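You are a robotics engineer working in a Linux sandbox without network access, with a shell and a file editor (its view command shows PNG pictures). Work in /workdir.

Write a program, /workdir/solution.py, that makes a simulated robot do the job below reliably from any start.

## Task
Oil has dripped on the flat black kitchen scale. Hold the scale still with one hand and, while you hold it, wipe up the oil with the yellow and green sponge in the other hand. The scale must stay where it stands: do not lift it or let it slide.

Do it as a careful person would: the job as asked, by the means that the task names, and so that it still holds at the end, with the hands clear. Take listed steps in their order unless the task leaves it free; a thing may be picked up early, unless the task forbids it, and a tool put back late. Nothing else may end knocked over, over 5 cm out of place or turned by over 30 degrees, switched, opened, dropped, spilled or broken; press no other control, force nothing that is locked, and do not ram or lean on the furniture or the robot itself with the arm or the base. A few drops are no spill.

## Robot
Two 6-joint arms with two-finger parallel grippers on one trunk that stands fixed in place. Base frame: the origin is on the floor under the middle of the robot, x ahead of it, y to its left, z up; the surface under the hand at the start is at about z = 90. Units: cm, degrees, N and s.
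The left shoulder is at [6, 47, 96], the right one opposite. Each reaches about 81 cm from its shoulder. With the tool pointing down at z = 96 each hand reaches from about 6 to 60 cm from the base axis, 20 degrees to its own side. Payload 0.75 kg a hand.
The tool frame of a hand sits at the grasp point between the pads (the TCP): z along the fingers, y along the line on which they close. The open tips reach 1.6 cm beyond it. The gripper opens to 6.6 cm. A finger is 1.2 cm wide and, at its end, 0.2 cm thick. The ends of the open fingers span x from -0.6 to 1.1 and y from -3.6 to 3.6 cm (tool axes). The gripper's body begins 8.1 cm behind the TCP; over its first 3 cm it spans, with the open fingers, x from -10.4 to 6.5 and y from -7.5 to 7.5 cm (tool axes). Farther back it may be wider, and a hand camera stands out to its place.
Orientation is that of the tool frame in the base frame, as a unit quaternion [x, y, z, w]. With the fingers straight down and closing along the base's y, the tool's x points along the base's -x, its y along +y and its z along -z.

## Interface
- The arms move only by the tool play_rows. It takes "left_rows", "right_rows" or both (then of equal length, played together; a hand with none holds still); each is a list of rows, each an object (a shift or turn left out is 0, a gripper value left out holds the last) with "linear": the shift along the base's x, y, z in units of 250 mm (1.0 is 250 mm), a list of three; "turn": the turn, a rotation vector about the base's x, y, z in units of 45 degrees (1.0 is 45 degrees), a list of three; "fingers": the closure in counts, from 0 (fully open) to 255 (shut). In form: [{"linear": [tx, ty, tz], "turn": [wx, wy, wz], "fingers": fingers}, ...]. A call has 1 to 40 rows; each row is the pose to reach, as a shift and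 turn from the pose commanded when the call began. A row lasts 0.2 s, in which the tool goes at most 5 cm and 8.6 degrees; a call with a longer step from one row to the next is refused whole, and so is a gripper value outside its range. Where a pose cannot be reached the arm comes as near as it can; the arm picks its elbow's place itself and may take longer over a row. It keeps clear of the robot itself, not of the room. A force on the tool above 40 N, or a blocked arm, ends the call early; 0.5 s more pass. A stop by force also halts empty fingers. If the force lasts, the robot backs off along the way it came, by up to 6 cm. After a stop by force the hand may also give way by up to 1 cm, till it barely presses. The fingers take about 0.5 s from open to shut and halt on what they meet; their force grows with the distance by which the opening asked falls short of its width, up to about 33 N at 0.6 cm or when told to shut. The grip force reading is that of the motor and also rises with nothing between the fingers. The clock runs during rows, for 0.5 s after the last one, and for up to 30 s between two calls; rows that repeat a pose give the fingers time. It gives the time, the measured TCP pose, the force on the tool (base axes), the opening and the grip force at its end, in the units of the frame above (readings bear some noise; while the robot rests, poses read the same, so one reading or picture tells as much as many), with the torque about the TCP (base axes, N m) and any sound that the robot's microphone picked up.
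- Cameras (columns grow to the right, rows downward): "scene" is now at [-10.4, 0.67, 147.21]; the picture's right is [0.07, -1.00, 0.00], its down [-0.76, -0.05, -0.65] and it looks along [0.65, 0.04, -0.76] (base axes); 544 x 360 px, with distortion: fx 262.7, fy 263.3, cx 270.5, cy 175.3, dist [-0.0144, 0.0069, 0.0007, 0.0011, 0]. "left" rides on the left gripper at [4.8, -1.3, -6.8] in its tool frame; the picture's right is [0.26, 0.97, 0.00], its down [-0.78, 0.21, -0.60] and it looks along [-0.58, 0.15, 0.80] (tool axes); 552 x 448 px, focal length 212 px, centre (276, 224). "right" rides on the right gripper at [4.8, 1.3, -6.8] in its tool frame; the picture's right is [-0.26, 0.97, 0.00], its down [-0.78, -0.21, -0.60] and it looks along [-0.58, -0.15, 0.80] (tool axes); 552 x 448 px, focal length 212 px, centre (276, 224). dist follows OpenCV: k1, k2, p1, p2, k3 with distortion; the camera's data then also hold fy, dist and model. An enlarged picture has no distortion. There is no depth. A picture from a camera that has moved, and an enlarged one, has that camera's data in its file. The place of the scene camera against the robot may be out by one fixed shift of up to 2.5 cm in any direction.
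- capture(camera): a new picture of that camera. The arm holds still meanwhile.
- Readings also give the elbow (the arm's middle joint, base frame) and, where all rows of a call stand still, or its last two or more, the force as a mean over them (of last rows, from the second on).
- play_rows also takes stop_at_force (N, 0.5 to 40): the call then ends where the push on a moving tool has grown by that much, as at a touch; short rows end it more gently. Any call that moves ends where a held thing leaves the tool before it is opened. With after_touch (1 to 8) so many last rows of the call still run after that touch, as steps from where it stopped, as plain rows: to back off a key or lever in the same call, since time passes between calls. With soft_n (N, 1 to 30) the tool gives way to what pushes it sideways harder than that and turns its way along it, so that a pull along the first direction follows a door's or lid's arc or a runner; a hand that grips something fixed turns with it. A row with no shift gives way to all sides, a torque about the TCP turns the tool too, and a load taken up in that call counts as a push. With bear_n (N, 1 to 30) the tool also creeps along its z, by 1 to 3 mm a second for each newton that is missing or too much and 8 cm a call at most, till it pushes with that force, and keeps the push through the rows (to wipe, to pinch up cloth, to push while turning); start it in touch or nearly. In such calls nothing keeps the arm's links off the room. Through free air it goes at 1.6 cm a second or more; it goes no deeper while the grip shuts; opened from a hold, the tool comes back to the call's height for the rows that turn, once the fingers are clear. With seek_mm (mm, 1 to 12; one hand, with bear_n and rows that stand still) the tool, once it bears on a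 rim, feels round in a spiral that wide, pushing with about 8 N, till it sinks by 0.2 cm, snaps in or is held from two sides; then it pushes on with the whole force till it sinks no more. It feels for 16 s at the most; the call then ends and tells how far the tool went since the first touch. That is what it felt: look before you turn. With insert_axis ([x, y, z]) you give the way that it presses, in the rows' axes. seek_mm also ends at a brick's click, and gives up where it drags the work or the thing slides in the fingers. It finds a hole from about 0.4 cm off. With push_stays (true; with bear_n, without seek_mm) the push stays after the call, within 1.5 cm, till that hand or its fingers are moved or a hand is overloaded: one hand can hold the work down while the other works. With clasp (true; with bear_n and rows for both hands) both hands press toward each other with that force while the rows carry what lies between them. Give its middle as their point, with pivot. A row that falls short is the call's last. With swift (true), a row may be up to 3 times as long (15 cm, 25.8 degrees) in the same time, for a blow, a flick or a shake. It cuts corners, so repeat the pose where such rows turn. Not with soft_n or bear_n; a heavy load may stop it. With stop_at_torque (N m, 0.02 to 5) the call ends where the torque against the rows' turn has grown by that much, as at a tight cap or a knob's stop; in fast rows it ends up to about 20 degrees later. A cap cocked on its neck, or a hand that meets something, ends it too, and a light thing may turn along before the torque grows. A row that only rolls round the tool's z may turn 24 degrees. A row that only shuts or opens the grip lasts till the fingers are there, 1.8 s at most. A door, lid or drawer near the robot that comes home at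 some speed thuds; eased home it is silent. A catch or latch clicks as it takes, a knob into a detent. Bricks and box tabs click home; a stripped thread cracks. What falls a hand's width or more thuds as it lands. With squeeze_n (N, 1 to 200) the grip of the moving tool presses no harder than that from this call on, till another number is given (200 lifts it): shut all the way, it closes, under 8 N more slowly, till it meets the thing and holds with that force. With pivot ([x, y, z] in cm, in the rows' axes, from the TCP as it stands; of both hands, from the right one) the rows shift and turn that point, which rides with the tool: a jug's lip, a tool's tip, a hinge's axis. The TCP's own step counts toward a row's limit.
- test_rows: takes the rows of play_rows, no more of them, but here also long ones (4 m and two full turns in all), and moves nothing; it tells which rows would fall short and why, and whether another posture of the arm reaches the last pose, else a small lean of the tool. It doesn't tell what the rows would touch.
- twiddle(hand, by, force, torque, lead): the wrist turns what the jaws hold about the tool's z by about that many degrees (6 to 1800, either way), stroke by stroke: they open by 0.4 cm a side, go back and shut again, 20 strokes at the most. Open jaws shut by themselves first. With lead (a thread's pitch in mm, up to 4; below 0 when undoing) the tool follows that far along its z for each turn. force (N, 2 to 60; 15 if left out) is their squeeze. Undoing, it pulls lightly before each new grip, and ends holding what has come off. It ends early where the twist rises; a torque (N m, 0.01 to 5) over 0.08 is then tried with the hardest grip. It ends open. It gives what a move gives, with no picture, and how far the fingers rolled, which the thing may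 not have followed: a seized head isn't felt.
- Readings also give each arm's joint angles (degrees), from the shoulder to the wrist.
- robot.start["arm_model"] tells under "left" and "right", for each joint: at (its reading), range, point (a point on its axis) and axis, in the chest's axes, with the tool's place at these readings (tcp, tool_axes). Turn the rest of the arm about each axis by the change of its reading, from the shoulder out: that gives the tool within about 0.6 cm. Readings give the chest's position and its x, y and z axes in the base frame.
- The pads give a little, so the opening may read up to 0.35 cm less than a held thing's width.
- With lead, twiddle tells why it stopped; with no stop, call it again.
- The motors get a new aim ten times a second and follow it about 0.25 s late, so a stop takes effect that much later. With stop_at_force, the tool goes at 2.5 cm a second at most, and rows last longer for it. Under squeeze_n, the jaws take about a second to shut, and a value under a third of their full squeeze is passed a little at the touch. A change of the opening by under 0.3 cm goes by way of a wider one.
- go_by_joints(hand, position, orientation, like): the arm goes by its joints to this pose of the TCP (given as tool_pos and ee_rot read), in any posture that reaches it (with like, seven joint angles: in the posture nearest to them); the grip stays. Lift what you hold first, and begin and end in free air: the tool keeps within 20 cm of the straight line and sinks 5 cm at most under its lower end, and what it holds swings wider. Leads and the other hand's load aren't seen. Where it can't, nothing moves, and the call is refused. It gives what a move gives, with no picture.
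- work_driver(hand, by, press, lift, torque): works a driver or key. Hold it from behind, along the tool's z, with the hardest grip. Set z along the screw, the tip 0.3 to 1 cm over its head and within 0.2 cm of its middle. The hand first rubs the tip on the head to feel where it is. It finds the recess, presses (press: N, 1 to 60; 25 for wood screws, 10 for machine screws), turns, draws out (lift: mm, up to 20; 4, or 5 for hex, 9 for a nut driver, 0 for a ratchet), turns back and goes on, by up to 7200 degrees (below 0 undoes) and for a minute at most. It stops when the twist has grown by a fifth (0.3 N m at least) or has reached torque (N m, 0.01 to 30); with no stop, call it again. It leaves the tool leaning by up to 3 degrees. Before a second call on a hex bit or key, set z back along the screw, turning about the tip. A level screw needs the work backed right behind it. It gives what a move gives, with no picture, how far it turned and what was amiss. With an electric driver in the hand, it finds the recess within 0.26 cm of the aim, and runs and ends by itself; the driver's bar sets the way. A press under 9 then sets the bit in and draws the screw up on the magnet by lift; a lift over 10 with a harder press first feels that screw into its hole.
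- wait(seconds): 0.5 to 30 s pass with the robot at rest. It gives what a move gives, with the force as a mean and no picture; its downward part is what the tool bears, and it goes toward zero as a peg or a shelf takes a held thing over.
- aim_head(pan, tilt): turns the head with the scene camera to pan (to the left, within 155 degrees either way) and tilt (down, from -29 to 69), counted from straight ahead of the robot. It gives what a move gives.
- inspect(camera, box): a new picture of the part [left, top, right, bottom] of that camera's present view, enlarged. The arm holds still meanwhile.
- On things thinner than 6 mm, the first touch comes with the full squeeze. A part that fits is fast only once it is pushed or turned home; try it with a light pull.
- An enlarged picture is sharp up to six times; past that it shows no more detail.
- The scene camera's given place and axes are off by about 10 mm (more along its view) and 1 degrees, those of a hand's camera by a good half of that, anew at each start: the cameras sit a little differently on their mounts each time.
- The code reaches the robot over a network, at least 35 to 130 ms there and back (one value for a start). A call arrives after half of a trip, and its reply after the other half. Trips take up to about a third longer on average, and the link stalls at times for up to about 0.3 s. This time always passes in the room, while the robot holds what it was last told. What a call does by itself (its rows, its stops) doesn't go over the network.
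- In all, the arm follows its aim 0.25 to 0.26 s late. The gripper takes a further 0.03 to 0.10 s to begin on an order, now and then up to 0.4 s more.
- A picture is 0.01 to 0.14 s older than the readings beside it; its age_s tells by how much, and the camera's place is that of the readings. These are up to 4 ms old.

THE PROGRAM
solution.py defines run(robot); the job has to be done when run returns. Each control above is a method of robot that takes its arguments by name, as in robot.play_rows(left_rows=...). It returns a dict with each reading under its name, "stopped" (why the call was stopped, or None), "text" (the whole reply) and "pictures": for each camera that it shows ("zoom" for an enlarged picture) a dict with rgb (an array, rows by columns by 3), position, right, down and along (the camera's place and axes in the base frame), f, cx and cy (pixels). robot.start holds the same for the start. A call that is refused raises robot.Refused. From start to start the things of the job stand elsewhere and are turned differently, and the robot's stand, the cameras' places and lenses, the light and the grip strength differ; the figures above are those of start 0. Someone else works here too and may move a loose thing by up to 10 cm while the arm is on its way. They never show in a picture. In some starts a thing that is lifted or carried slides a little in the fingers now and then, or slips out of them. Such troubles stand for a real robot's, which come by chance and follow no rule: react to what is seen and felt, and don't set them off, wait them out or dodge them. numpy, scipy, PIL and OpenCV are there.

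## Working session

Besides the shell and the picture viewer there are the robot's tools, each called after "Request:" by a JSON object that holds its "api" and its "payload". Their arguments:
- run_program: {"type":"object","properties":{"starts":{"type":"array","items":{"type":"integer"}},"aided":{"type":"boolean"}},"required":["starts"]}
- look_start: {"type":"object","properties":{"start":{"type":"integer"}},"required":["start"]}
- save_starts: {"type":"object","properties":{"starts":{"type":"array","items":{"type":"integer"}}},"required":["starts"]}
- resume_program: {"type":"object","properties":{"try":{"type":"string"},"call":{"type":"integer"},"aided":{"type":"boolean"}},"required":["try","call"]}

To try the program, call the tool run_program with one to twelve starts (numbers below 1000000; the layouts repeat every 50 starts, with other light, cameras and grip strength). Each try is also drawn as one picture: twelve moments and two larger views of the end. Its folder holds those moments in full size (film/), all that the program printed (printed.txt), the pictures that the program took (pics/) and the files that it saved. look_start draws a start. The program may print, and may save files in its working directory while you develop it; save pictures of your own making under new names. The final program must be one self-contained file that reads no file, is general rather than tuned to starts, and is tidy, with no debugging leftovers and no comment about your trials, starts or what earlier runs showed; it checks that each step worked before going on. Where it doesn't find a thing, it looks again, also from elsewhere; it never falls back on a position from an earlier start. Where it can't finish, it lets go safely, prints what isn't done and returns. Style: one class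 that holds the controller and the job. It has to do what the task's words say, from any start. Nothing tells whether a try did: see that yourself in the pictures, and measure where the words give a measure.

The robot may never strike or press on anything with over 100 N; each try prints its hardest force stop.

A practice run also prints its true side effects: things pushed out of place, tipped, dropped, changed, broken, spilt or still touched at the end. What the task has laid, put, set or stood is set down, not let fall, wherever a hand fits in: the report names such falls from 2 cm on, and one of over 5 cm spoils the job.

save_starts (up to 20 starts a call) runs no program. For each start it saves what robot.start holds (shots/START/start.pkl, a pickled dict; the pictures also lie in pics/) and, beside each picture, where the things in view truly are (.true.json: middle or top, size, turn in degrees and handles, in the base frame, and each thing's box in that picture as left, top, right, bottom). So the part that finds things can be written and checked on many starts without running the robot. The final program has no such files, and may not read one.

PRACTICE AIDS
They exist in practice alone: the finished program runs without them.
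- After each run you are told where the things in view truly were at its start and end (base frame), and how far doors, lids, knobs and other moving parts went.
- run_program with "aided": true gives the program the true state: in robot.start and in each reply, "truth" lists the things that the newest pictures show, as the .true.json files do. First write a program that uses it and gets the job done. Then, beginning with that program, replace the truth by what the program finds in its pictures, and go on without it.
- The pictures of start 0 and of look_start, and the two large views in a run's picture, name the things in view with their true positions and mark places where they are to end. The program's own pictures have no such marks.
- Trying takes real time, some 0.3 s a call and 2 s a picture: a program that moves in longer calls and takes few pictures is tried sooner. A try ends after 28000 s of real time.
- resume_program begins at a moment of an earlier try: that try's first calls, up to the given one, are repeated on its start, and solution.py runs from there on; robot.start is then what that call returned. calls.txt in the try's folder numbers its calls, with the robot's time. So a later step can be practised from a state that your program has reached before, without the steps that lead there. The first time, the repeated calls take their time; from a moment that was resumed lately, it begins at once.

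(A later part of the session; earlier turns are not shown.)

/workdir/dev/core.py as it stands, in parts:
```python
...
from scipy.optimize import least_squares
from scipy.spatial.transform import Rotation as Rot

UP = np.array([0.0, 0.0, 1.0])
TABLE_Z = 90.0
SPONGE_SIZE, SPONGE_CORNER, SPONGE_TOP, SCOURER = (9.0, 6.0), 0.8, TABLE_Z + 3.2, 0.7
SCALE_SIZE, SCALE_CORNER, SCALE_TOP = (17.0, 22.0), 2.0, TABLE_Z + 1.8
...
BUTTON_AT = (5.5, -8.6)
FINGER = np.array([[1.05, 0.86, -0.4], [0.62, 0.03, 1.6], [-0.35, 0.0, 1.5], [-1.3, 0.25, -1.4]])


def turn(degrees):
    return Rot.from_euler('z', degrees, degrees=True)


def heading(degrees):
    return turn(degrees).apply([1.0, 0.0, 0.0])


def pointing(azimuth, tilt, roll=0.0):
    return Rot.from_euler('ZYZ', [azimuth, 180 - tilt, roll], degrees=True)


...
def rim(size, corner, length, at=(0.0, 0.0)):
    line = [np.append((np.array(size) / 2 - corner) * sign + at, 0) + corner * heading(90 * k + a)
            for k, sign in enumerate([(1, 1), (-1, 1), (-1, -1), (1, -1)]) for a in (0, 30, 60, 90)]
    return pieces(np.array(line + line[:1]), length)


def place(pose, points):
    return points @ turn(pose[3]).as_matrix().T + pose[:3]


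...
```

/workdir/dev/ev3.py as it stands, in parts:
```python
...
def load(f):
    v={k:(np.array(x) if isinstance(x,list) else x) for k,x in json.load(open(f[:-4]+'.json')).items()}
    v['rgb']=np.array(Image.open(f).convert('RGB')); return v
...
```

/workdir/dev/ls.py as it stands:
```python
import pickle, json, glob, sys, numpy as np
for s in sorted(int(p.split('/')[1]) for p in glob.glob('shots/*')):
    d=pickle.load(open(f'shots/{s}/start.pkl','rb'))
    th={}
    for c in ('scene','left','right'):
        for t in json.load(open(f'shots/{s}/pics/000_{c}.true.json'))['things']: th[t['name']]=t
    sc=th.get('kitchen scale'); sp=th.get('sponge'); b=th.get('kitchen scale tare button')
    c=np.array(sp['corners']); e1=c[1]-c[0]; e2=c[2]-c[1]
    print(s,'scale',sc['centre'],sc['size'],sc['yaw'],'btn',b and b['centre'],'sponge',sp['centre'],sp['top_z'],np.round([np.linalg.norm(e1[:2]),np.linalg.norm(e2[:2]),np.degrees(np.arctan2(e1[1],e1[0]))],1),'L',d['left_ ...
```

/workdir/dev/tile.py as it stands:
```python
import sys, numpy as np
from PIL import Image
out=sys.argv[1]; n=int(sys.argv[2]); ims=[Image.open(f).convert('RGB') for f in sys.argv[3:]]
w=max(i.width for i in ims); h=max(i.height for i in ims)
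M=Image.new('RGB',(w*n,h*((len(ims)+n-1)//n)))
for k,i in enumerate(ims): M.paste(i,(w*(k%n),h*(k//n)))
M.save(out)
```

View /workdir/start0/pics/000_scene.png

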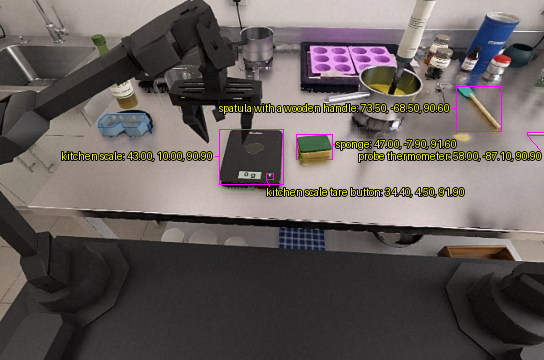

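```bash
cd /workdir; python dev/tile.py dev/t.png 3 runs/008_start3/pics/{026_zoom,041_zoom,050_zoom,054_zoom,060_zoom,097_zoom,021_right,025_right,051_right}.png; python dev/ls.py; ls shots/3 shots/3/*; python - <<E
import pickle
s=pickle.load(open('/workdir/shots/3/start.pkl','rb'))
print(s.keys()); print(s['arm_model'])
E
```

```text
0 scale [43.0, 10.0, 90.9] [17.0, 22.0, 1.8] -90.0 btn [34.4, 4.5, 91.9] sponge [47.0, -7.9, 91.6] 93.2 [  9.    6.  100.9] L [26.16, 12.63, 113.07] R [34.86, -69.33, 107.19] [3.8, 49.6] [-0.0, 0.01, 95.98] ['probe thermometer', 'spatula with a wooden handle']
1 scale [43.0, 10.0, 90.9] [17.0, 22.0, 1.8] -90.0 btn [34.4, 4.5, 91.9] sponge [42.6, -6.5, 91.6] 93.2 [  9.    6.  167.8] L [34.42, 23.81, 108.4] R [28.0, -7.5, 108.29] [9.8, 44.2] [0.01, 0.01, 96.02] ['jug of lye solution', 'splash goggles']
2 scale [42.0, 3.3, 90.9] [17.0, 22.0, 1.8] -40.0 btn None sponge [46.9, -18.8, 91.6] 93.2 [  9.    5.9 173. ] L [27.96, 7.71, 108.31] R [30.76, -73.81, 107.18] [6.6, 50.8] [0.01, 0.01, 96.0] ['probe thermometer', 'jug of lye solution']
3 scale [43.0, 0.0, 90.9] [17.0, 22.0, 1.8] -90.0 btn [34.4, -5.5, 91.9] sponge [30.5, -15.8, 91.6] 93.2 [  6.    9.  156.4] L [27.18, 10.23, 108.28] R [33.8, -24.7, 108.41] [8.9, 52.6] [-0.0, -0.0, 96.0] ['cordless stick blender', 'saucepan of soap batter', 'jug of lye solution']
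4 scale [43.6, 4.4, 90.9] [17.0, 22.0, 1.8] -85.0 btn [35.5, -1.9, 91.9] sponge [34.5, -13.1, 91.6] 93.2 [  6.    8.9 156.4] L [27.51, 9.28, 108.24] R [31.44, -16.39, 108.37] [14.3, 54.6] [0.0, -0.0, 96.0] ['cordless stick blender', 'jug of lye solution']
5 scale [41.3, 9.6, 90.9] [17.0, 22.0, 1.8] -107.0 btn [31.5, 6.9, 91.9] sponge [44.9, -11.5, 91.6] 93.2 [  9.    6.  123.7] L [31.35, 16.55, 108.37] R [28.11, -7.2, 108.25] [0.0, 52.2] [-0.0, 0.01, 96.0] ['jug of lye solution']
6 scale [41.6, 4.5, 90.9] [17.0, 22.0, 1.8] -17.0 btn [44.4, -5.3, 91.9] sponge [33.4, -15.6, 91.6] 93.2 [  9.1   6.  169.2] L [27.09, 10.49, 108.28] R [27.01, -10.58, 108.29] [-1.4, 40.4] [-0.01, 0.01, 96.0] ['jug of lye solution']
7 scale [42.8, 7.0, 90.9] [17.0, 22.0, 1.8] 168.0 btn [39.3, 16.6, 91.9] sponge [41.4, -10.7, 91.6] 93.2 [ 5.9  8.9 92.9] L [31.68, 15.89, 108.27] R [26.44, -11.98, 108.35] [10.8, 50.5] [-0.0, -0.0, 95.98] ['jug of lye solution', 'splash goggles']
8 scale [44.5, 0.1, 90.9] [17.0, 22.0, 1.8] -121.0 btn [34.3, -0.2, 91.9] sponge [37.6, -24.1, 91.6] 93.2 [ 9.   6.  93.8] L [28.47, 5.74, 108.21] R [31.02, -17.14, 112.43] [-12.1, 44.4] [-0.0, -0.04, 96.01] ['jug of lye solution', 'cordless stick blender']
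9 scale [43.0, 5.0, 90.9] [17.0, 22.0, 1.8] -90.0 btn [34.4, -0.5, 91.9] sponge [29.0, -17.4, 91.6] 93.2 [  8.9   5.9 176.8] L [27.08, 10.44, 108.28] R [30.44, -18.12, 108.42] [-8.3, 41.7] [0.0, -0.0, 96.0] ['cordless stick blender', 'jug of lye solution', 'saucepan of soap batter']
10 scale [48.0, 5.0, 90.9] [17.0, 22.0, 1.8] -90.0 btn [39.4, -0.5, 91.9] sponge [39.8, -15.8, 91.6] 93.2 [ 9.  6. 90.] L [27.04, 10.49, 110.31] R [30.81, -17.44, 108.33] [-22.0, 49.5] [-0.0, 0.02, 96.01] []
11 scale [42.0, 11.1, 90.9] [17.0, 22.0, 1.8] -6.0 btn [46.5, 2.0, 91.9] sponge [33.8, -22.9, 91.6] 93.2 [  6.    9.  139.7] L [27.1, 10.53, 108.34] R [26.68, -11.31, 108.3] [-18.9, 42.3] [-0.0, -0.0, 95.99] []
12 scale [43.8, 5.3, 90.9] [17.0, 22.0, 1.8] 86.0 btn [52.7, 10.2, 91.9] sponge [38.5, -13.3, 91.6] 93.2 [  6.    8.9 164.6] L [27.54, 9.16, 108.23] R [27.08, -10.31, 108.32] [5.9, 56.0] [-0.01, 0.01, 95.99] ['jug of lye solution']
13 scale [43.9, 10.1, 90.9] [17.0, 22.0, 1.8] 2.0 btn None sponge [46.7, -8.6, 91.6] 93.2 [  6.   9. 141.] L [30.91, 17.31, 108.35] R [34.7, -69.5, 106.47] [-9.4, 36.5] [0.0, 0.0, 95.98] ['probe thermometer', 'jug of lye solution', 'spatula with a wooden handle']
14 scale [44.2, 8.9, 90.9] [17.0, 22.0, 1.8] -72.0 btn [37.7, 1.0, 91.9] sponge [29.5, -15.4, 91.6] 93.2 [  6.    8.9 114.8] L [31.07, 17.08, 108.3] R [27.35, -9.6, 108.24] [-1.6, 54.5] [0.01, 0.0, 96.0] ['jug of lye solution']
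15 scale [44.6, 4.1, 90.9] [17.0, 22.0, 1.8] -85.0 btn [36.5, -2.2, 91.9] sponge [46.9, -13.2, 91.6] 93.2 [ 5.9  8.9 94.8] L [26.79, 11.31, 108.37] R [32.05, -72.69, 110.23] [-16.3, 60.8] [0.01, 0.01, 96.0] ['probe thermometer', 'jug of lye solution']
16 scale [43.1, -1.0, 90.9] [17.0, 22.0, 1.8] -150.0 btn [34.0, 3.7, 91.9] sponge [45.8, -24.6, 91.6] 93.2 [  9.    5.9 122.3] L [27.83, 8.12, 108.3] R [34.85, -23.3, 108.34] [-0.5, 38.1] [-0.0, 0.0, 96.0] ['cordless stick blender', 'jug of lye solution', 'saucepan of soap batter']
17 scale [44.2, 5.0, 90.9] [17.0, 22.0, 1.8] 65.0 btn [54.3, 6.4, 91.9] sponge [39.9, -27.4, 91.6] 93.2 [  6.    9.  112.7] L [27.22, 9.91, 108.23] R [34.15, -24.21, 108.36] [-6.1, 42.0] [0.0, -0.01, 95.99] ['cordless stick blender', 'saucepan of soap batter', 'jug of lye solution']
18 scale [42.9, 1.3, 90.9] [17.0, 22.0, 1.8] -9.0 btn None sponge [30.8, -23.0, 91.6] 93.2 [ 6.   9.  91.9] L [27.6, 9.13, 108.23] R [32.88, -25.87, 110.78] [8.4, 42.4] [0.01, -0.0, 95.99] ['cordless stick blender', 'jug of lye solution', 'saucepan of soap batter']
19 scale [41.9, 4.0, 90.9] [17.0, 22.0, 1.8] 104.0 btn [48.9, 11.4, 91.9] sponge [27.7, -19.4, 91.6] 93.2 [  9.    6.  135.5] L [27.06, 10.45, 108.31] R [30.28, -18.43, 108.45] [-13.6, 56.0] [-0.0, -0.01, 96.0] ['cordless stick blender', 'jug of lye solution']
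20 scale [43.9, 5.6, 90.9] [17.0, 22.0, 1.8] 71.0 btn [53.8, 8.0, 91.9] sponge [34.0, -26.9, 91.6] 93.2 [  6.    9.  178.1] L [27.39, 9.52, 108.23] R [25.93, -13.07, 110.59] [8.1, 57.2] [0.0, 0.01, 96.0] ['jug of lye solution']
21 scale [44.0, -1.1, 90.9] [17.0, 22.0, 1.8] -84.0 btn [36.0, -7.4, 91.9] sponge [40.1, -33.3, 91.6] 93.2 [  6.    9.  156.4] L [28.4, 5.95, 108.2] R [39.68, -32.83, 108.36] [-10.9, 54.5] [0.02, -0.01, 96.0] ['cordless stick blender', 'saucepan of soap batter', 'jug of lye solution']
22 scale [42.0, 9.3, 90.9] [17.0, 22.0, 1.8] -106.0 btn [32.2, 6.3, 91.9] sponge [27.2, -9.2, 91.6] 93.2 [  6.    9.  165.5] L [26.43, 11.81, 111.5] R [28.09, -7.1, 108.21] [-8.5, 58.9] [0.01, -0.0, 96.01] []
23 scale [49.1, 10.5, 90.9] [17.0, 22.0, 1.8] 60.0 btn [59.3, 11.0, 91.9] sponge [42.4, -19.8, 91.6] 93.2 [  8.9   6.  170.3] L [27.42, 9.51, 108.27] R [32.88, -71.7, 106.92] [16.0, 49.7] [-0.01, -0.0, 96.01] ['probe thermometer']
24 scale [43.0, 5.0, 90.9] [17.0, 22.0, 1.8] -90.0 btn [34.4, -0.5, 91.9] sponge [44.9, -10.0, 91.6] 93.2 [  9.1   6.  100.8] L [27.53, 9.26, 108.31] R [31.52, -16.02, 108.33] [5.5, 46.7] [0.0, 0.01, 95.99] ['cordless stick blender', 'jug of lye solution', 'saucepan of soap batter']
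25 scale [44.4, 5.6, 90.9] [17.0, 22.0, 1.8] -104.0 btn [34.7, 2.3, 91.9] sponge [45.8, -23.9, 91.6] 93.2 [  6.    8.9 144.5] L [27.41, 9.63, 108.23] R [29.47, -19.71, 112.32] [0.9, 46.6] [-0.0, 0.0, 95.99] ['cordless stick blender', 'jug of lye solution']
26 scale [46.8, -0.4, 90.9] [17.0, 22.0, 1.8] -1.0 btn [52.2, -9.1, 91.9] sponge [39.0, -25.5, 91.6] 93.2 [  6.    9.1 150.9] L [28.31, 6.4, 108.15] R [32.59, -26.2, 111.02] [-17.5, 39.2] [0.0, -0.0, 96.01] ['cordless stick blender']
27 scale [43.0, 5.0, 90.9] [17.0, 22.0, 1.8] -90.0 btn [34.4, -0.5, 91.9] sponge [40.7, -20.5, 91.6] 93.2 [  6.    9.  165.5] L [28.03, 7.52, 108.28] R [30.1, -18.63, 108.32] [9.3, 46.9] [-0.01, 0.02, 96.0] ['cordless stick blender', 'jug of lye solution', 'saucepan of soap batter']
28 scale [43.0, 5.0, 90.9] [17.0, 22.0, 1.8] -90.0 btn [34.4, -0.5, 91.9] sponge [36.9, -26.7, 91.6] 93.2 [  9.    5.9 125.5] L [27.95, 7.86, 108.23] R [34.45, -23.76, 108.36] [-11.9, 44.0] [0.01, -0.01, 95.98] ['cordless stick blender', 'saucepan of soap batter', 'jug of lye solution']
29 scale [41.6, -0.4, 90.9] [17.0, 22.0, 1.8] -51.0 btn [38.5, -10.1, 91.9] sponge [27.2, -22.3, 91.6] 93.2 [  6.    9.  168.5] L [28.64, 4.86, 108.14] R [38.03, -26.43, 108.4] [-14.9, 48.5] [0.0, 0.01, 95.98] ['cordless stick blender', 'saucepan of soap batter', 'jug of lye solution']
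30 scale [43.4, 3.4, 90.9] [17.0, 22.0, 1.8] -179.0 btn [37.7, 11.9, 91.9] sponge [34.8, -19.4, 91.6] 93.2 [  6.    8.9 114.8] L [28.28, 6.45, 108.24] R [31.49, -16.12, 108.36] [-5.5, 42.3] [0.01, 0.0, 95.99] ['cordless stick blender', 'jug of lye solution', 'saucepan of soap batter']
31 scale [42.7, 9.3, 90.9] [17.0, 22.0, 1.8] -2.0 btn [47.9, 0.5, 91.9] sponge [43.9, -17.1, 91.6] 93.2 [  9.    6.  162.6] L [26.06, 12.83, 108.31] R [27.83, -8.15, 110.75] [7.8, 55.7] [-0.0, -0.0, 96.01] ['jug of lye solution']
32 scale [48.5, 10.0, 90.9] [17.0, 22.0, 1.8] 99.0 btn [56.2, 16.7, 91.9] sponge [45.0, -22.0, 91.6] 93.2 [  9.   6. 126.] L [27.24, 10.06, 108.37] R [32.41, -72.22, 107.11] [-5.3, 33.3] [-0.01, 0.01, 96.01] ['probe thermometer']
33 scale [49.1, 5.8, 90.9] [17.0, 22.0, 1.8] 3.0 btn [55.0, -2.6, 91.9] sponge [39.0, -16.7, 91.6] 93.2 [  6.    9.  161.6] L [26.73, 11.47, 111.25] R [26.81, -11.03, 108.33] [1.7, 51.4] [-0.0, -0.01, 95.98] []
34 scale [43.6, 5.6, 90.9] [17.0, 22.0, 1.8] 7.0 btn None sponge [40.2, -19.7, 91.6] 93.2 [ 8.9  6.1 97.8] L [26.87, 11.0, 110.82] R [30.72, -17.67, 108.37] [4.9, 35.4] [0.0, -0.0, 96.01] ['cordless stick blender', 'jug of lye solution']
35 scale [44.6, 11.0, 90.9] [17.0, 22.0, 1.8] 101.0 btn [52.0, 18.0, 91.9] sponge [41.7, -15.2, 91.6] 93.2 [  6.    9.  175.2] L [26.02, 12.87, 108.39] R [33.84, -70.62, 107.32] [-2.2, 47.0] [-0.02, -0.01, 96.0] ['probe thermometer', 'jug of lye solution']
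36 scale [42.9, 6.9, 90.9] [17.0, 22.0, 1.8] -97.0 btn [33.7, 2.5, 91.9] sponge [37.8, -16.7, 91.6] 93.2 [  9.   6. 140.] L [27.23, 10.08, 108.33] R [26.1, -12.72, 108.31] [-8.9, 46.8] [0.0, 0.0, 96.0] ['jug of lye solution']
37 scale [41.3, 5.6, 90.9] [17.0, 22.0, 1.8] 18.0 btn [49.2, -0.9, 91.9] sponge [40.6, -19.5, 91.6] 93.2 [  6.    9.  146.6] L [27.26, 10.08, 111.74] R [26.38, -12.14, 108.33] [0.2, 41.8] [-0.0, 0.01, 95.99] ['jug of lye solution']
38 scale [43.2, 3.5, 90.9] [17.0, 22.0, 1.8] 171.0 btn [39.1, 12.8, 91.9] sponge [28.6, -19.8, 91.6] 93.2 [  9.    6.  123.7] L [27.03, 10.54, 108.25] R [26.37, -11.97, 108.41] [-17.4, 52.3] [0.01, -0.02, 96.0] ['jug of lye solution']
39 scale [43.0, 5.0, 90.9] [17.0, 22.0, 1.8] -90.0 btn [34.4, -0.5, 91.9] sponge [38.6, -28.3, 91.6] 93.2 [  6.    9.  143.1] L [27.48, 9.45, 112.2] R [30.64, -17.7, 108.36] [-1.6, 51.3] [-0.0, -0.0, 96.0] ['cordless stick blender', 'jug of lye solution', 'saucepan of soap batter']
shots/3/start.pkl

shots/3:
pics
start.pkl

shots/3/pics:
000_left.json
000_left.png
000_left.true.json
000_right.json
000_right.png
000_right.true.json
000_scene.json
000_scene.png
000_scene.true.json
dict_keys(['stopped', 'text', 'time', 'left_tool_pos', 'left_ee_rot', 'left_contact_force', 'left_wrist_torque', 'left_finger_gap', 'left_grip_force', 'left_joint angles', 'left_elbow', 'right_tool_pos', 'right_ee_rot', 'right_contact_force', 'right_wrist_torque', 'right_finger_gap', 'right_grip_force', 'right_joint angles', 'right_elbow', 'chest position', 'chest axes', 'head pan, tilt', 'pictures', 'arm_model'])
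{'left': {'at': [60.07, 13.99, 0.0, 67.21, 0.02, 99.52, 59.95], 'range': [[-175.0, 175.0], [-104.0, 70.0], [0.0, 0.0], [2.0, 178.0], [-175.0, 175.0], [-105.0, 126.0], [-175.0, 175.0]], 'point': [[6.0, 47.0, -4.8], [6.0, 47.0, 0.0], [6.0, 47.0, 0.0], [12.5, 35.71, 27.67], [22.36, 18.58, 30.73], [27.29, 10.01, 32.26], [27.22, 10.13, 21.78]], 'axis': [[0.0, 0.0, -1.0], [0.8666, 0.4989, 0.0], [0.0, 0.0, 0.0], [0.8666, 0.4989, 0.0], [-0.4931, 0.8565, -0.1529], [0.8667, 0.4989, -0.0003], [0.0066, -0.0108, 0.9999]], 'slides': [False, False, False, False, False, False, False], 'tcp': [27.17, 10.23, 12.28], 'tool_axes': [[-1.0, 0.0013, 0.0058], [0.0014, 0.9999, 0.0108], [-0.0058, 0.0108, -0.9999]]}, 'right': {'at': [38.76, -0.13, 0.0, 85.56, 0.0, 95.06, 38.65], 'range': [[-175.0, 175.0], [-104.0, 70.0], [0.0, 0.0], [2.0, 178.0], [-175.0, 175.0], [-105.0, 126.0], [-175.0, 175.0]], 'point': [[6.0, -47.0, -4.81], [6.0, -47.0, 0.0], [6.0, -47.0, 0.0], [10.59, -43.31, 30.01], [26.14, -30.83, 31.6], [33.91, -24.59, 32.4], [33.84, -24.65, 21.93]], 'axis': [[0.0, 0.0, 1.0], [-0.626, 0.7798, 0.0], [0.0, 0.0, 0.0], [-0.626, 0.7798, 0.0], [0.7773, 0.624, 0.0796], [-0.626, 0.7798, 0.0], [-0.0067, -0.0054, -1.0]], 'slides': [False, False, False, False, False, False, False], 'tcp': [33.79, -24.7, 12.43], 'tool_axes': [[-1.0, -0.0011, 0.0059], [-0.0012, 1.0, -0.0054], [-0.0059, -0.0054, -1.0]]}}
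```

View /workdir/dev/t.png

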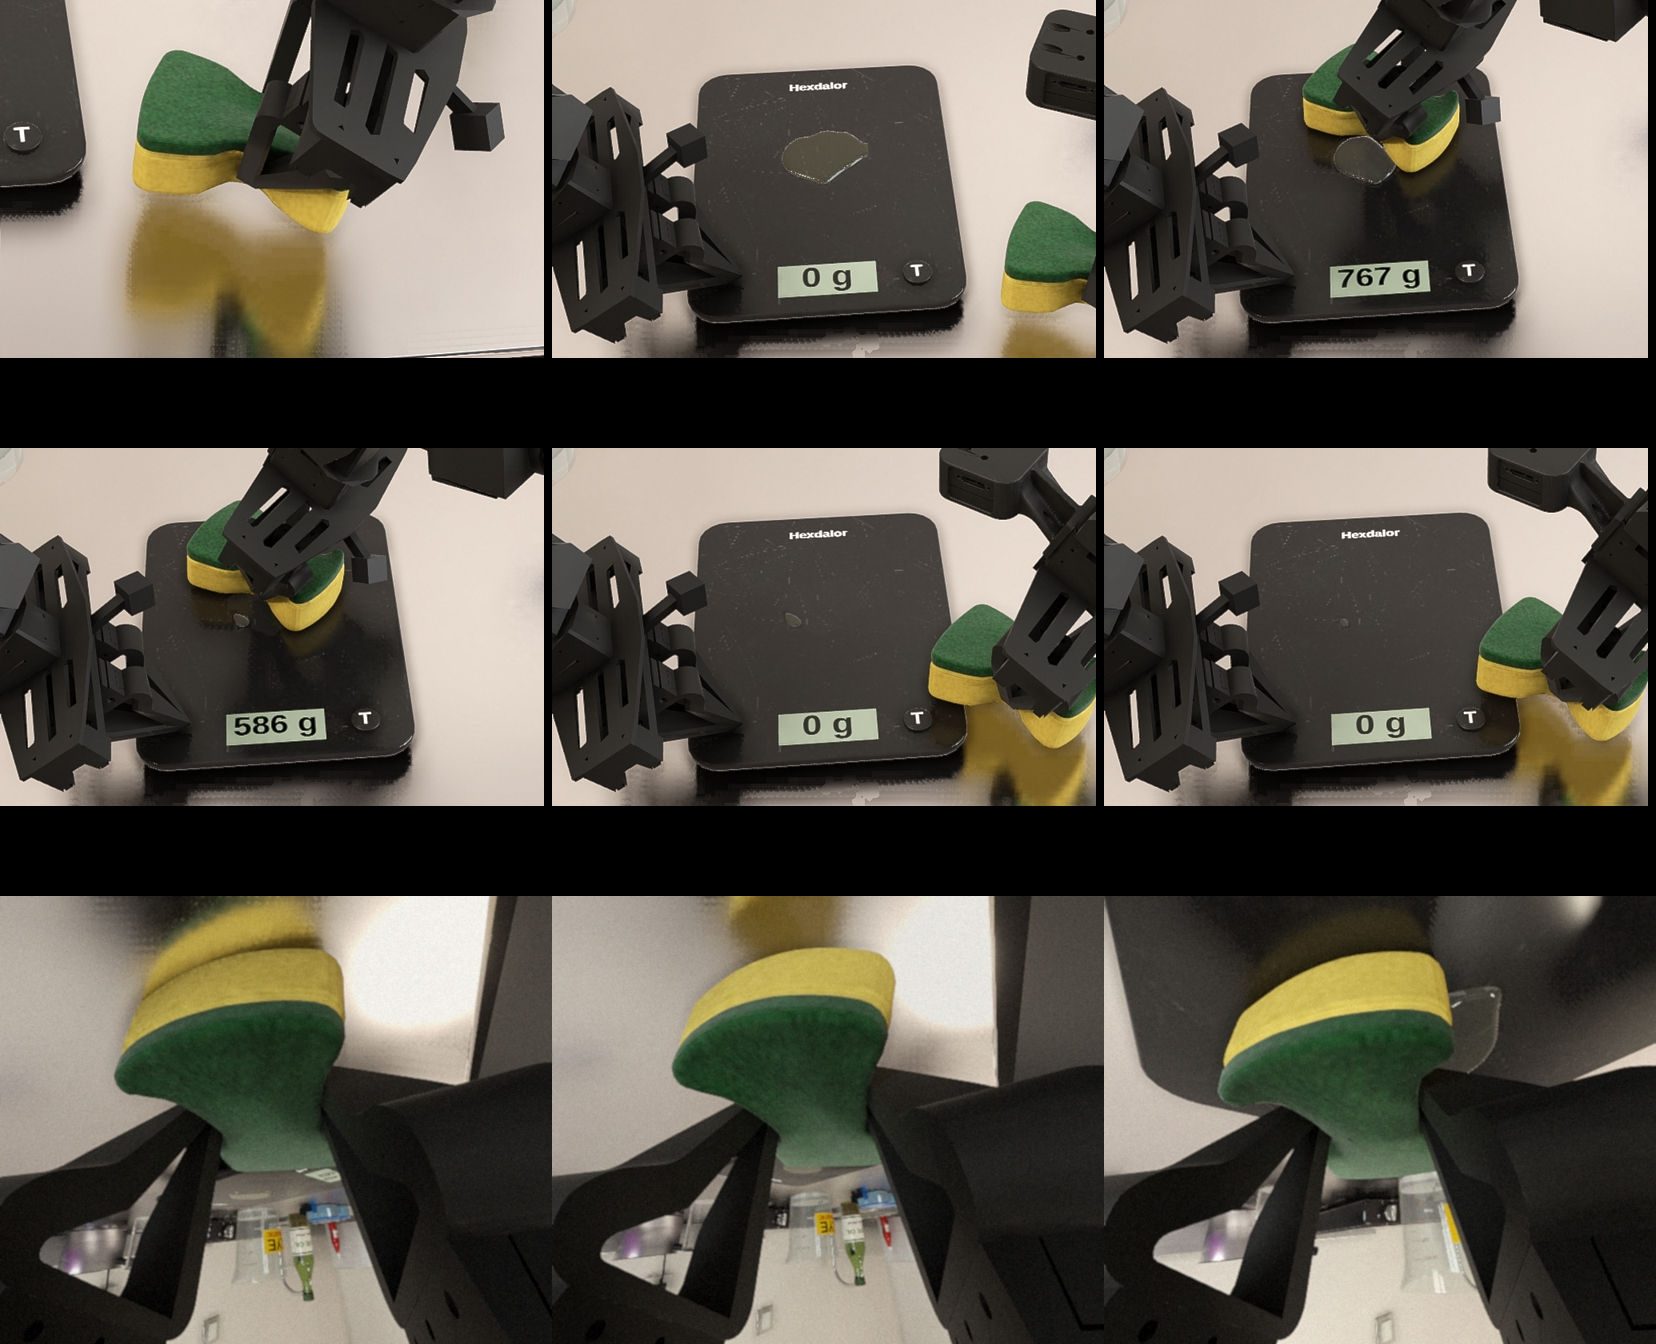

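```bash
cd /workdir; cat > dev/plan1.py <<'E'
import sys; sys.path.insert(0,'dev')
from core import *
from scipy.spatial import cKDTree
np.set_printoptions(precision=1, suppress=True, linewidth=200)
def block(*spans,s=1.0): return np.stack(np.meshgrid(*[np.linspace(a,b,int((b-a)/s)+2) for a,b in spans]),-1).reshape(-1,3)
def body(gap):
    P=[block((-3,2.8),(-7.5,7.5),(-11.1,-8.1)),block((-11.2,-3),(-2.2,2.2),(-13,-8.8)),block((4.2,6.5),(-2.4,2.4),(-8.5,-6.4)),block((-4,4),(-4,4),(-24,-11),s=2)]
    for z in np.arange(-8,1.7,1.2):
        w=gap/2+min(3.3,0.3+0.55*(1.6-z)); h=min(1.9,0.6+0.25*(1.6-z))
        P.append(block((-h,h),(-w,w),(z,z)))
    return np.concatenate(P)
SH={'l':np.array([6,47,96.]),'r':np.array([6,-47,96.])}
bearing=lambda v: np.degrees(np.arctan2(v[1],v[0]))
stretch=lambda h,p,R: np.linalg.norm(p-20*R.apply(UP)-SH[h])
BL,BR=body(0),body(3.2)
sp=block((-4.5,4.5),(-3,3),(0,3.2))
EYE=np.array([-10.4,0.7,147.2])
def wrist(h,p,R):
    w=p-20*R.apply(UP)-SH[h]; r=np.hypot(*w[:2]); d=np.linalg.norm(w); L1,L2=30.6,30.0
    a=np.degrees(np.arctan2(w[2],r)); b=np.degrees(np.arccos(np.clip((L2**2+d*d-L1**2)/(2*L2*d),-1,1)))
    pitch=a-b  # forearm elevation
    F=pointing(bearing(w),90+pitch+0)
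    e=(F.inv()*R).as_euler('ZYZ',degrees=True); return e
if __name__=='__main__':
  print(wrist('l',np.array([34.61,7,93.1]),Rot.from_quat([0.734,-0.617,0.218,0.18])), 'true 28.5 37.2 128.5')
  print(wrist('r',np.array([30.41,-15.42,96.62]),Rot.from_quat([-0.518,0.821,0.129,0.203])), 'true 11.5 40 -23')
  SP=[s for s in rim((17-3.4,22-3.4),0.6,2.0)[:,0] if np.hypot(*(s[:2]-BUTTON_AT))>4.8]
  print(len(SP),len(BL))
  for fam in ([(34,180)],[(45,90)],[(45,270)],[(42,135)],[(42,225)],[(45,0)]):
    rows=[]
    for c in ((42,-1),(43,5),(42,11),(49,10),(47,-1)):
        for yaw in range(0,360,20):
            pose=np.array([*c,91.8,yaw]); oil=place(pose,np.array([0,2.3,0]))
            az=bearing(oil-SH['r']); t=next((t for t in range(30,48) if stretch('r',oil+4*UP,pointing(az,t))<59),48)
            RR=pointing(az,t); one=np.concatenate([RR.apply(BR)+2*UP,RR.apply(BR)+4.5*UP,turn(az).apply(sp)])
            K=np.concatenate([one+oil+b*heading(az+90) for b in (-3.5,-1.2,1.2,3.5)]+[oil+block((-2,2),(-2,2),(0,0),s=2)+u*(EYE-oil) for u in np.arange(0,0.5,0.02)])
            tree=cKDTree(K); best=(-99,)
            for s in SP:
                q=place(pose,s)
                if (q-oil)[1]<2: continue
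                for off in (-60,-45,-30,-15,0,15):
                    for lt,roll in fam:
                        if roll==180 and off>-25: continue
                        RL=pointing(bearing(q-SH['l'])+off,lt,roll); pL=q-1.6*RL.apply(UP); P=pL+RL.apply(BL)
                        st=stretch('l',pL+8*UP,RL); xm=P[:,0].max()
                        if st>58.5 or xm>57: continue
                        d=tree.query(P[P[:,2]<112][::2],distance_upper_bound=8)[0].min()
                        if d>best[0]: best=(d,t,st,xm,P[:,2].min(),off,*s[:2],*c,yaw)
            rows.append(best if len(best)>1 else (-1,)*11)
    r=np.array(rows); print(fam,'pct',np.percentile(r[:,0],[0,5,25,50]),'zmin',np.median(r[:,4]).round(1),'worst',r[r[:,0].argmin()].round(1).tolist(),'offs',np.unique(r[:,5],return_counts=True),flush=True)
E
time python dev/plan1.py; nproc
```

```text
[ -28.2   37.3 -128.8] true 28.5 37.2 128.5
[ 11.7  39.9 -23.1] true 11.5 40 -23
34 1847
[(34, 180)] pct [0.4 1.  2.2 3.5] zmin 91.5 worst [0.4, 30.0, 51.6, 51.5, 91.5, -30.0, -6.8, -1.0, 47.0, -1.0, 280.0] offs (array([-60., -45., -30.]), array([40, 33, 17]))
[(45, 90)] pct [1.6 1.9 2.9 4.1] zmin 91.6 worst [1.6, 48.0, 37.6, 46.3, 91.6, 0.0, -6.7, 9.0, 49.0, 10.0, 340.0] offs (array([-60., -45., -30., -15.,   0.]), array([40, 27, 12,  5,  6]))
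[(45, 270)] pct [0.9 1.7 2.5 3.4] zmin 91.6 worst [0.9, 38.0, 46.2, 55.9, 91.6, 0.0, 0.0, -9.3, 49.0, 10.0, 140.0] offs (array([-60., -45., -30., -15.,   0.,  15.]), array([14, 18, 27, 20, 10,  1]))
[(42, 135)] pct [1.4 2.  3.  4. ] zmin 91.4 worst [1.4, 48.0, 38.7, 46.8, 91.4, 0.0, -6.7, 9.0, 49.0, 10.0, 340.0] offs (array([-60., -45., -30., -15.,   0.]), array([21, 45, 11,  9,  4]))
[(42, 225)] pct [1.6 1.8 2.8 4.2] zmin 91.4 worst [1.6, 48.0, 41.0, 50.6, 91.4, -30.0, -6.7, 9.0, 49.0, 10.0, 340.0] offs (array([-60., -45., -30., -15.,   0.]), array([14, 34, 38,  2,  2]))
[(45, 0)] pct [1.  1.3 1.9 2.7] zmin 91.4 worst [1.0, 30.0, 48.9, 55.3, 91.4, -15.0, -6.2, 9.3, 47.0, -1.0, 300.0] offs (array([-60., -45., -30., -15.,   0.,  15.]), array([31, 21, 14, 11, 10,  3]))
2
real	1m8.735s
user	1m8.661s
sys	0m0.132s
```

```bash
cd /workdir; sed -e 's/one+oil+b\*heading(az+90) for b in (-3.5,-1.2,1.2,3.5)/one+oil+b*heading(az+90)+a*heading(az) for b in (-2.3,0,2.3) for a in (-3.5,0.5)/' -e 's/for fam in .*/for fam in ([(34,180)],[(42,135)],[(42,225)],[(45,90)]):/' -e 's/range(30,48)/range(28,48)/' dev/plan1.py > dev/plan2.py; time python dev/plan2.py
```

```text
[ -28.2   37.3 -128.8] true 28.5 37.2 128.5
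[ 11.7  39.9 -23.1] true 11.5 40 -23
34 1847
[(34, 180)] pct [0.5 1.1 2.1 3. ] zmin 91.5 worst [0.5, 28.0, 56.2, 54.8, 91.5, -60.0, -6.8, -1.0, 47.0, -1.0, 280.0] offs (array([-60., -45., -30.]), array([37, 26, 27]))
[(42, 135)] pct [1.8 2.  2.9 3.5] zmin 91.4 worst [1.8, 28.0, 51.9, 53.5, 91.4, -45.0, 6.8, -2.9, 47.0, -1.0, 120.0] offs (array([-60., -45., -30., -15.,   0.]), array([19, 34, 18, 12,  7]))
[(42, 225)] pct [1.6 1.9 2.7 3.7] zmin 91.4 worst [1.6, 28.0, 51.9, 55.7, 91.4, -45.0, 6.8, -2.9, 47.0, -1.0, 120.0] offs (array([-60., -45., -30., -15.,   0.]), array([16, 34, 31,  7,  2]))
[(45, 90)] pct [1.7 2.  2.8 3.6] zmin 91.6 worst [1.7, 28.0, 54.7, 55.5, 91.6, -60.0, 6.8, -2.9, 47.0, -1.0, 120.0] offs (array([-60., -45., -30., -15.,   0.]), array([34, 20, 17, 11,  8]))
real	0m43.185s
user	0m43.197s
sys	0m0.079s
```

```bash
cd /workdir; sed -e 's/range(28,48)/range(38,48)/' -e 's/for fam in .*/for fam in ([(34,180)],[(42,135)],[(42,225)],[(45,90)],[(50,240)]):/' dev/plan2.py > dev/plan3.py; time python dev/plan3.py
```

```text
[ -28.2   37.3 -128.8] true 28.5 37.2 128.5
[ 11.7  39.9 -23.1] true 11.5 40 -23
34 1847
[(34, 180)] pct [0.7 1.4 2.2 3.1] zmin 91.5 worst [0.7, 38.0, 54.9, 56.8, 91.5, -45.0, -6.8, 6.8, 47.0, -1.0, 300.0] offs (array([-60., -45., -30.]), array([32, 30, 28]))
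[(42, 135)] pct [2. 2. 3. 4.] zmin 91.4 worst [2.0, 38.0, 36.8, 40.7, 91.4, 0.0, 6.7, 9.0, 43.0, 5.0, 60.0] offs (array([-60., -45., -30., -15.,   0.]), array([ 9, 41, 20, 12,  8]))
[(42, 225)] pct [1.6 1.9 2.7 3.7] zmin 91.4 worst [1.6, 38.0, 51.9, 55.7, 91.4, -45.0, 6.8, -2.9, 47.0, -1.0, 120.0] offs (array([-60., -45., -30., -15.,   0.]), array([15, 33, 33,  7,  2]))
[(45, 90)] pct [1.7 2.  2.9 3.8] zmin 91.6 worst [1.7, 38.0, 54.7, 55.5, 91.6, -60.0, 6.8, -2.9, 47.0, -1.0, 120.0] offs (array([-60., -45., -30., -15.,   0.,  15.]), array([27, 21, 20, 12,  8,  2]))
[(50, 240)] pct [1.8 2.1 3.  3.8] zmin 91.4 worst [1.8, 38.0, 45.6, 54.6, 91.4, -30.0, -6.7, 9.0, 47.0, -1.0, 320.0] offs (array([-60., -45., -30., -15.,   0.,  15.]), array([10, 13, 21, 37,  7,  2]))
real	0m59.165s
user	0m58.895s
sys	0m0.069s
```

```bash
cd /workdir; cat > dev/plan.py <<'E'


def bearing(vector):
    return np.degrees(np.arctan2(vector[1], vector[0]))


def wrap(degrees, period=360):
    return (degrees + period / 2) % period - period / 2


def block(*spans, cell=1.0):
    """Points that fill a box."""
    return np.stack(np.meshgrid(*[np.linspace(a, b, int((b - a) / cell) + 2) for a, b in spans]), -1).reshape(-1, 3)


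def gripper(gap):
    """Points that fill a gripper (tool frame): rail, bracket, camera, wrist and fingers."""
    parts = [block((-3, 2.8), (-7.5, 7.5), (-11.1, -8.1), cell=1.5), block((-11.2, -3), (-2.2, 2.2), (-13, -8.8), cell=1.5),
             block((4.2, 6.3), (-2.4, 2.4), (-8.5, -6.4), cell=1.5), block((-4, 4), (-4, 4), (-20, -11), cell=3)]
    for back in np.arange(0, 10, 1.2):
        half_x, half_y = min(1.9, 0.6 + 0.25 * back), gap / 2 + min(3.3, 0.3 + 0.55 * back)
        parts.append(block((-half_x, half_x), (-half_y, half_y), (1.6 - back, 1.6 - back), cell=1.5))
    return np.concatenate(parts)


def stretch(hand, position, rot):
    """Distance from the shoulder to the wrist."""
    return np.linalg.norm(position - WRIST * rot.apply(UP) - SHOULDER[hand])


def awkwardness(hand, position, rot, body, obstacles):
    """By how many centimetres a pose lacks room, reach and distance from the things at the back of the worktop."""
    points = position + rot.apply(body)
    room = obstacles.query(points, distance_upper_bound=4.0)[0].min()
    return 2 * max(4.0 - room, 0) + max(stretch(hand, position, rot) - 56, 0) + max(points[:, 0].max() - 53, 0)


def choose_tilt(oil):
    """The least lean of the sponge hand at which it reaches the oil with a bent elbow."""
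    azimuth = bearing(oil - SHOULDER['right'])
    tilts = range(32, 51)
    return next((t for t in tilts if stretch('right', oil + 3 * UP, pointing(azimuth, t)) < 56), tilts[-1])


def choose_hold(scale, oil, tilt, eye):
    """Spot near the rim (scale frame) and hand orientation that keep clear of the wiping hand and of the view."""
    azimuth = bearing(oil - SHOULDER['right'])
    hand = pointing(azimuth, tilt).apply(gripper(3.2))
    wiper = np.concatenate([turn(azimuth).apply(block((-4.5, 4.5), (-3, 3), (0, 3.2))), hand + 2 * UP, hand + 4.5 * UP])
    sight = [oil + block((-2, 2), (-2, 2), (0, 0), cell=2) + t * (eye - oil) for t in np.arange(0, 0.5, 0.02)]
    obstacles = cKDTree(np.concatenate([wiper + oil + corner for corner in turn(azimuth).apply(LOOP)] + sight))
    body, options = gripper(0), []
    for spot in rim(np.array(SCALE_SIZE) - 3.8, 0.4, 2.0)[:, 0]:
        at = place(scale, spot)
        if np.linalg.norm(spot[:2] - BUTTON_AT) < 5 or at[1] < oil[1]:
            continue
        for swing in (-60, -45, -30, -15, 0):
            lean = bearing(at - SHOULDER['left']) + swing
            rot = pointing(lean, *HOLD_TILT_ROLL)
            cost = awkwardness('left', at - FINGERTIP * rot.apply(UP), rot, body, obstacles)
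            options.append((cost + abs(wrap(lean - bearing(scale[:3] - at))) / 60, spot, rot))
    return min(options, key=lambda option: option[0])[1:]


def choose_grasp(sponge, tilt, obstacles):
    """From which end the hand reaches over the sponge: the azimuth of its fingers."""
    radial = bearing(sponge[:3] - SHOULDER['right'])

    def cost(azimuth):
        twist = abs(wrap(azimuth - radial))
        return (awkwardness('right', sponge[:3], pointing(azimuth, tilt), gripper(6.6), obstacles)
                + twist / 100 + max(twist - 115, 0) / 2)

    return min((sponge[3], sponge[3] + 180), key=cost)
E
python - <<'E'
import re
s=open('/workdir/dev/core.py').read()
s=s.replace("from scipy.spatial.transform","from scipy.spatial import cKDTree\nfrom scipy.spatial.transform")
s=s.replace("""[-1.3, 0.25, -1.4]])
""","""[-1.3, 0.25, -1.4]])
FINGERTIP, WRIST, REACH = 1.6, 20.0, 59.3
SHOULDER = {'left': np.array([6.0, 47.0, 96.0]), 'right': np.array([6.0, -47.0, 96.0])}
PARK = {'left': np.array([28.0, 33.0, 110.0]), 'right': np.array([28.0, -40.0, 110.0])}
HOLD_TILT_ROLL = (40, 230)
HOLD_N, WIPE_N, SQUEEZE_N = 10, 5, 12
GRIP_DEPTH = 0.8
CARRY_Z = SCALE_TOP + 2.2 + SPONGE_TOP - TABLE_Z - GRIP_DEPTH
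LOOP = np.array([[-3.0, -2.3, 0], [0.5, -2.3, 0], [0.5, 2.3, 0], [-3.0, 2.3, 0], [-3.0, -2.3, 0]])
""")
open('/workdir/dev/core.py','w').write(s)
E
cat > dev/evplan.py <<'E'
import sys,json,time
exec(open('dev/core.py').read()+open('dev/plan.py').read())
np.set_printoptions(precision=1, suppress=True, linewidth=200)
EYE=np.array([-10.4,0.7,147.2])
def wrist(h,p,R):
    w=p-20*R.apply(UP)-SHOULDER[h]; r=np.hypot(*w[:2]); d=np.linalg.norm(w); L1,L2=30.6,30.0
    a=np.degrees(np.arctan2(w[2],r)); b=np.degrees(np.arccos(np.clip((L2**2+d*d-L1**2)/(2*L2*d),-1,1)))
    return (pointing(bearing(w),90+a-b).inv()*R).as_euler('ZYZ',degrees=True)
def truth(k):
    T=json.load(open(f'shots/{k}/pics/000_scene.true.json')); return T
if __name__=='__main__':
  print(json.dumps(truth(0))[:900])
E
python dev/evplan.py; cat dev/ls.py
```

```text
{"time_s": 0.0, "things": [{"name": "sponge", "centre": [47.0, -7.9, 91.6], "corners": [[50.8, -11.8, 91.7], [49.1, -3.0, 92.9], [43.2, -4.1, 90.3], [44.9, -12.9, 90.3]], "top_z": 93.2, "box": [296, 134, 332, 159]}, {"name": "kitchen scale", "centre": [43.0, 10.0, 90.9], "size": [17.0, 22.0, 1.8], "yaw": -90.0, "tilt": 0, "foot_top_z": [90.0, 91.8], "box": [219, 129, 283, 184]}, {"name": "kitchen scale tare button", "centre": [34.4, 4.5, 91.9], "handles": [[34.4, 4.5, 92.1]], "moves": "slides", "axis": [0.0, 0.0, -1.0], "now": -0.0, "shut_open": [0.0, 0.2], "box": [266, 173, 273, 179]}, {"name": "probe thermometer", "centre": [58.0, -87.1, 90.9], "size": [21.3, 3.2, 1.8], "yaw": -90.0, "tilt": 0, "foot_top_z": [90.0, 91.8], "box": [527, 132, 553, 135]}, {"name": "spatula with a wooden handle", "centre": [73.5, -68.5, 90.6], "size": [27.0, 4.9, 1.3], "yaw": -178.0, "tilt": 0, "foot_top_z"
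import pickle, json, glob, sys, numpy as np
for s in sorted(int(p.split('/')[1]) for p in glob.glob('shots/*')):
    d=pickle.load(open(f'shots/{s}/start.pkl','rb'))
    th={}
    for c in ('scene','left','right'):
        for t in json.load(open(f'shots/{s}/pics/000_{c}.true.json'))['things']: th[t['name']]=t
    sc=th.get('kitchen scale'); sp=th.get('sponge'); b=th.get('kitchen scale tare button')
    c=np.array(sp['corners']); e1=c[1]-c[0]; e2=c[2]-c[1]
    print(s,'scale',sc['centre'],sc['size'],sc['yaw'],'btn',b and b['centre'],'sponge',sp['centre'],sp['top_z'],np.round([np.linalg.norm(e1[:2]),np.linalg.norm(e2[:2]),np.degrees(np.arctan2(e1[1],e1[0]))],1),'L',d['left_tool_pos'],'R',d['right_tool_pos'],d['head pan, tilt'],d['chest position'], [k for k in th if k not in('kitchen scale','sponge','kitchen scale tare button')])
```

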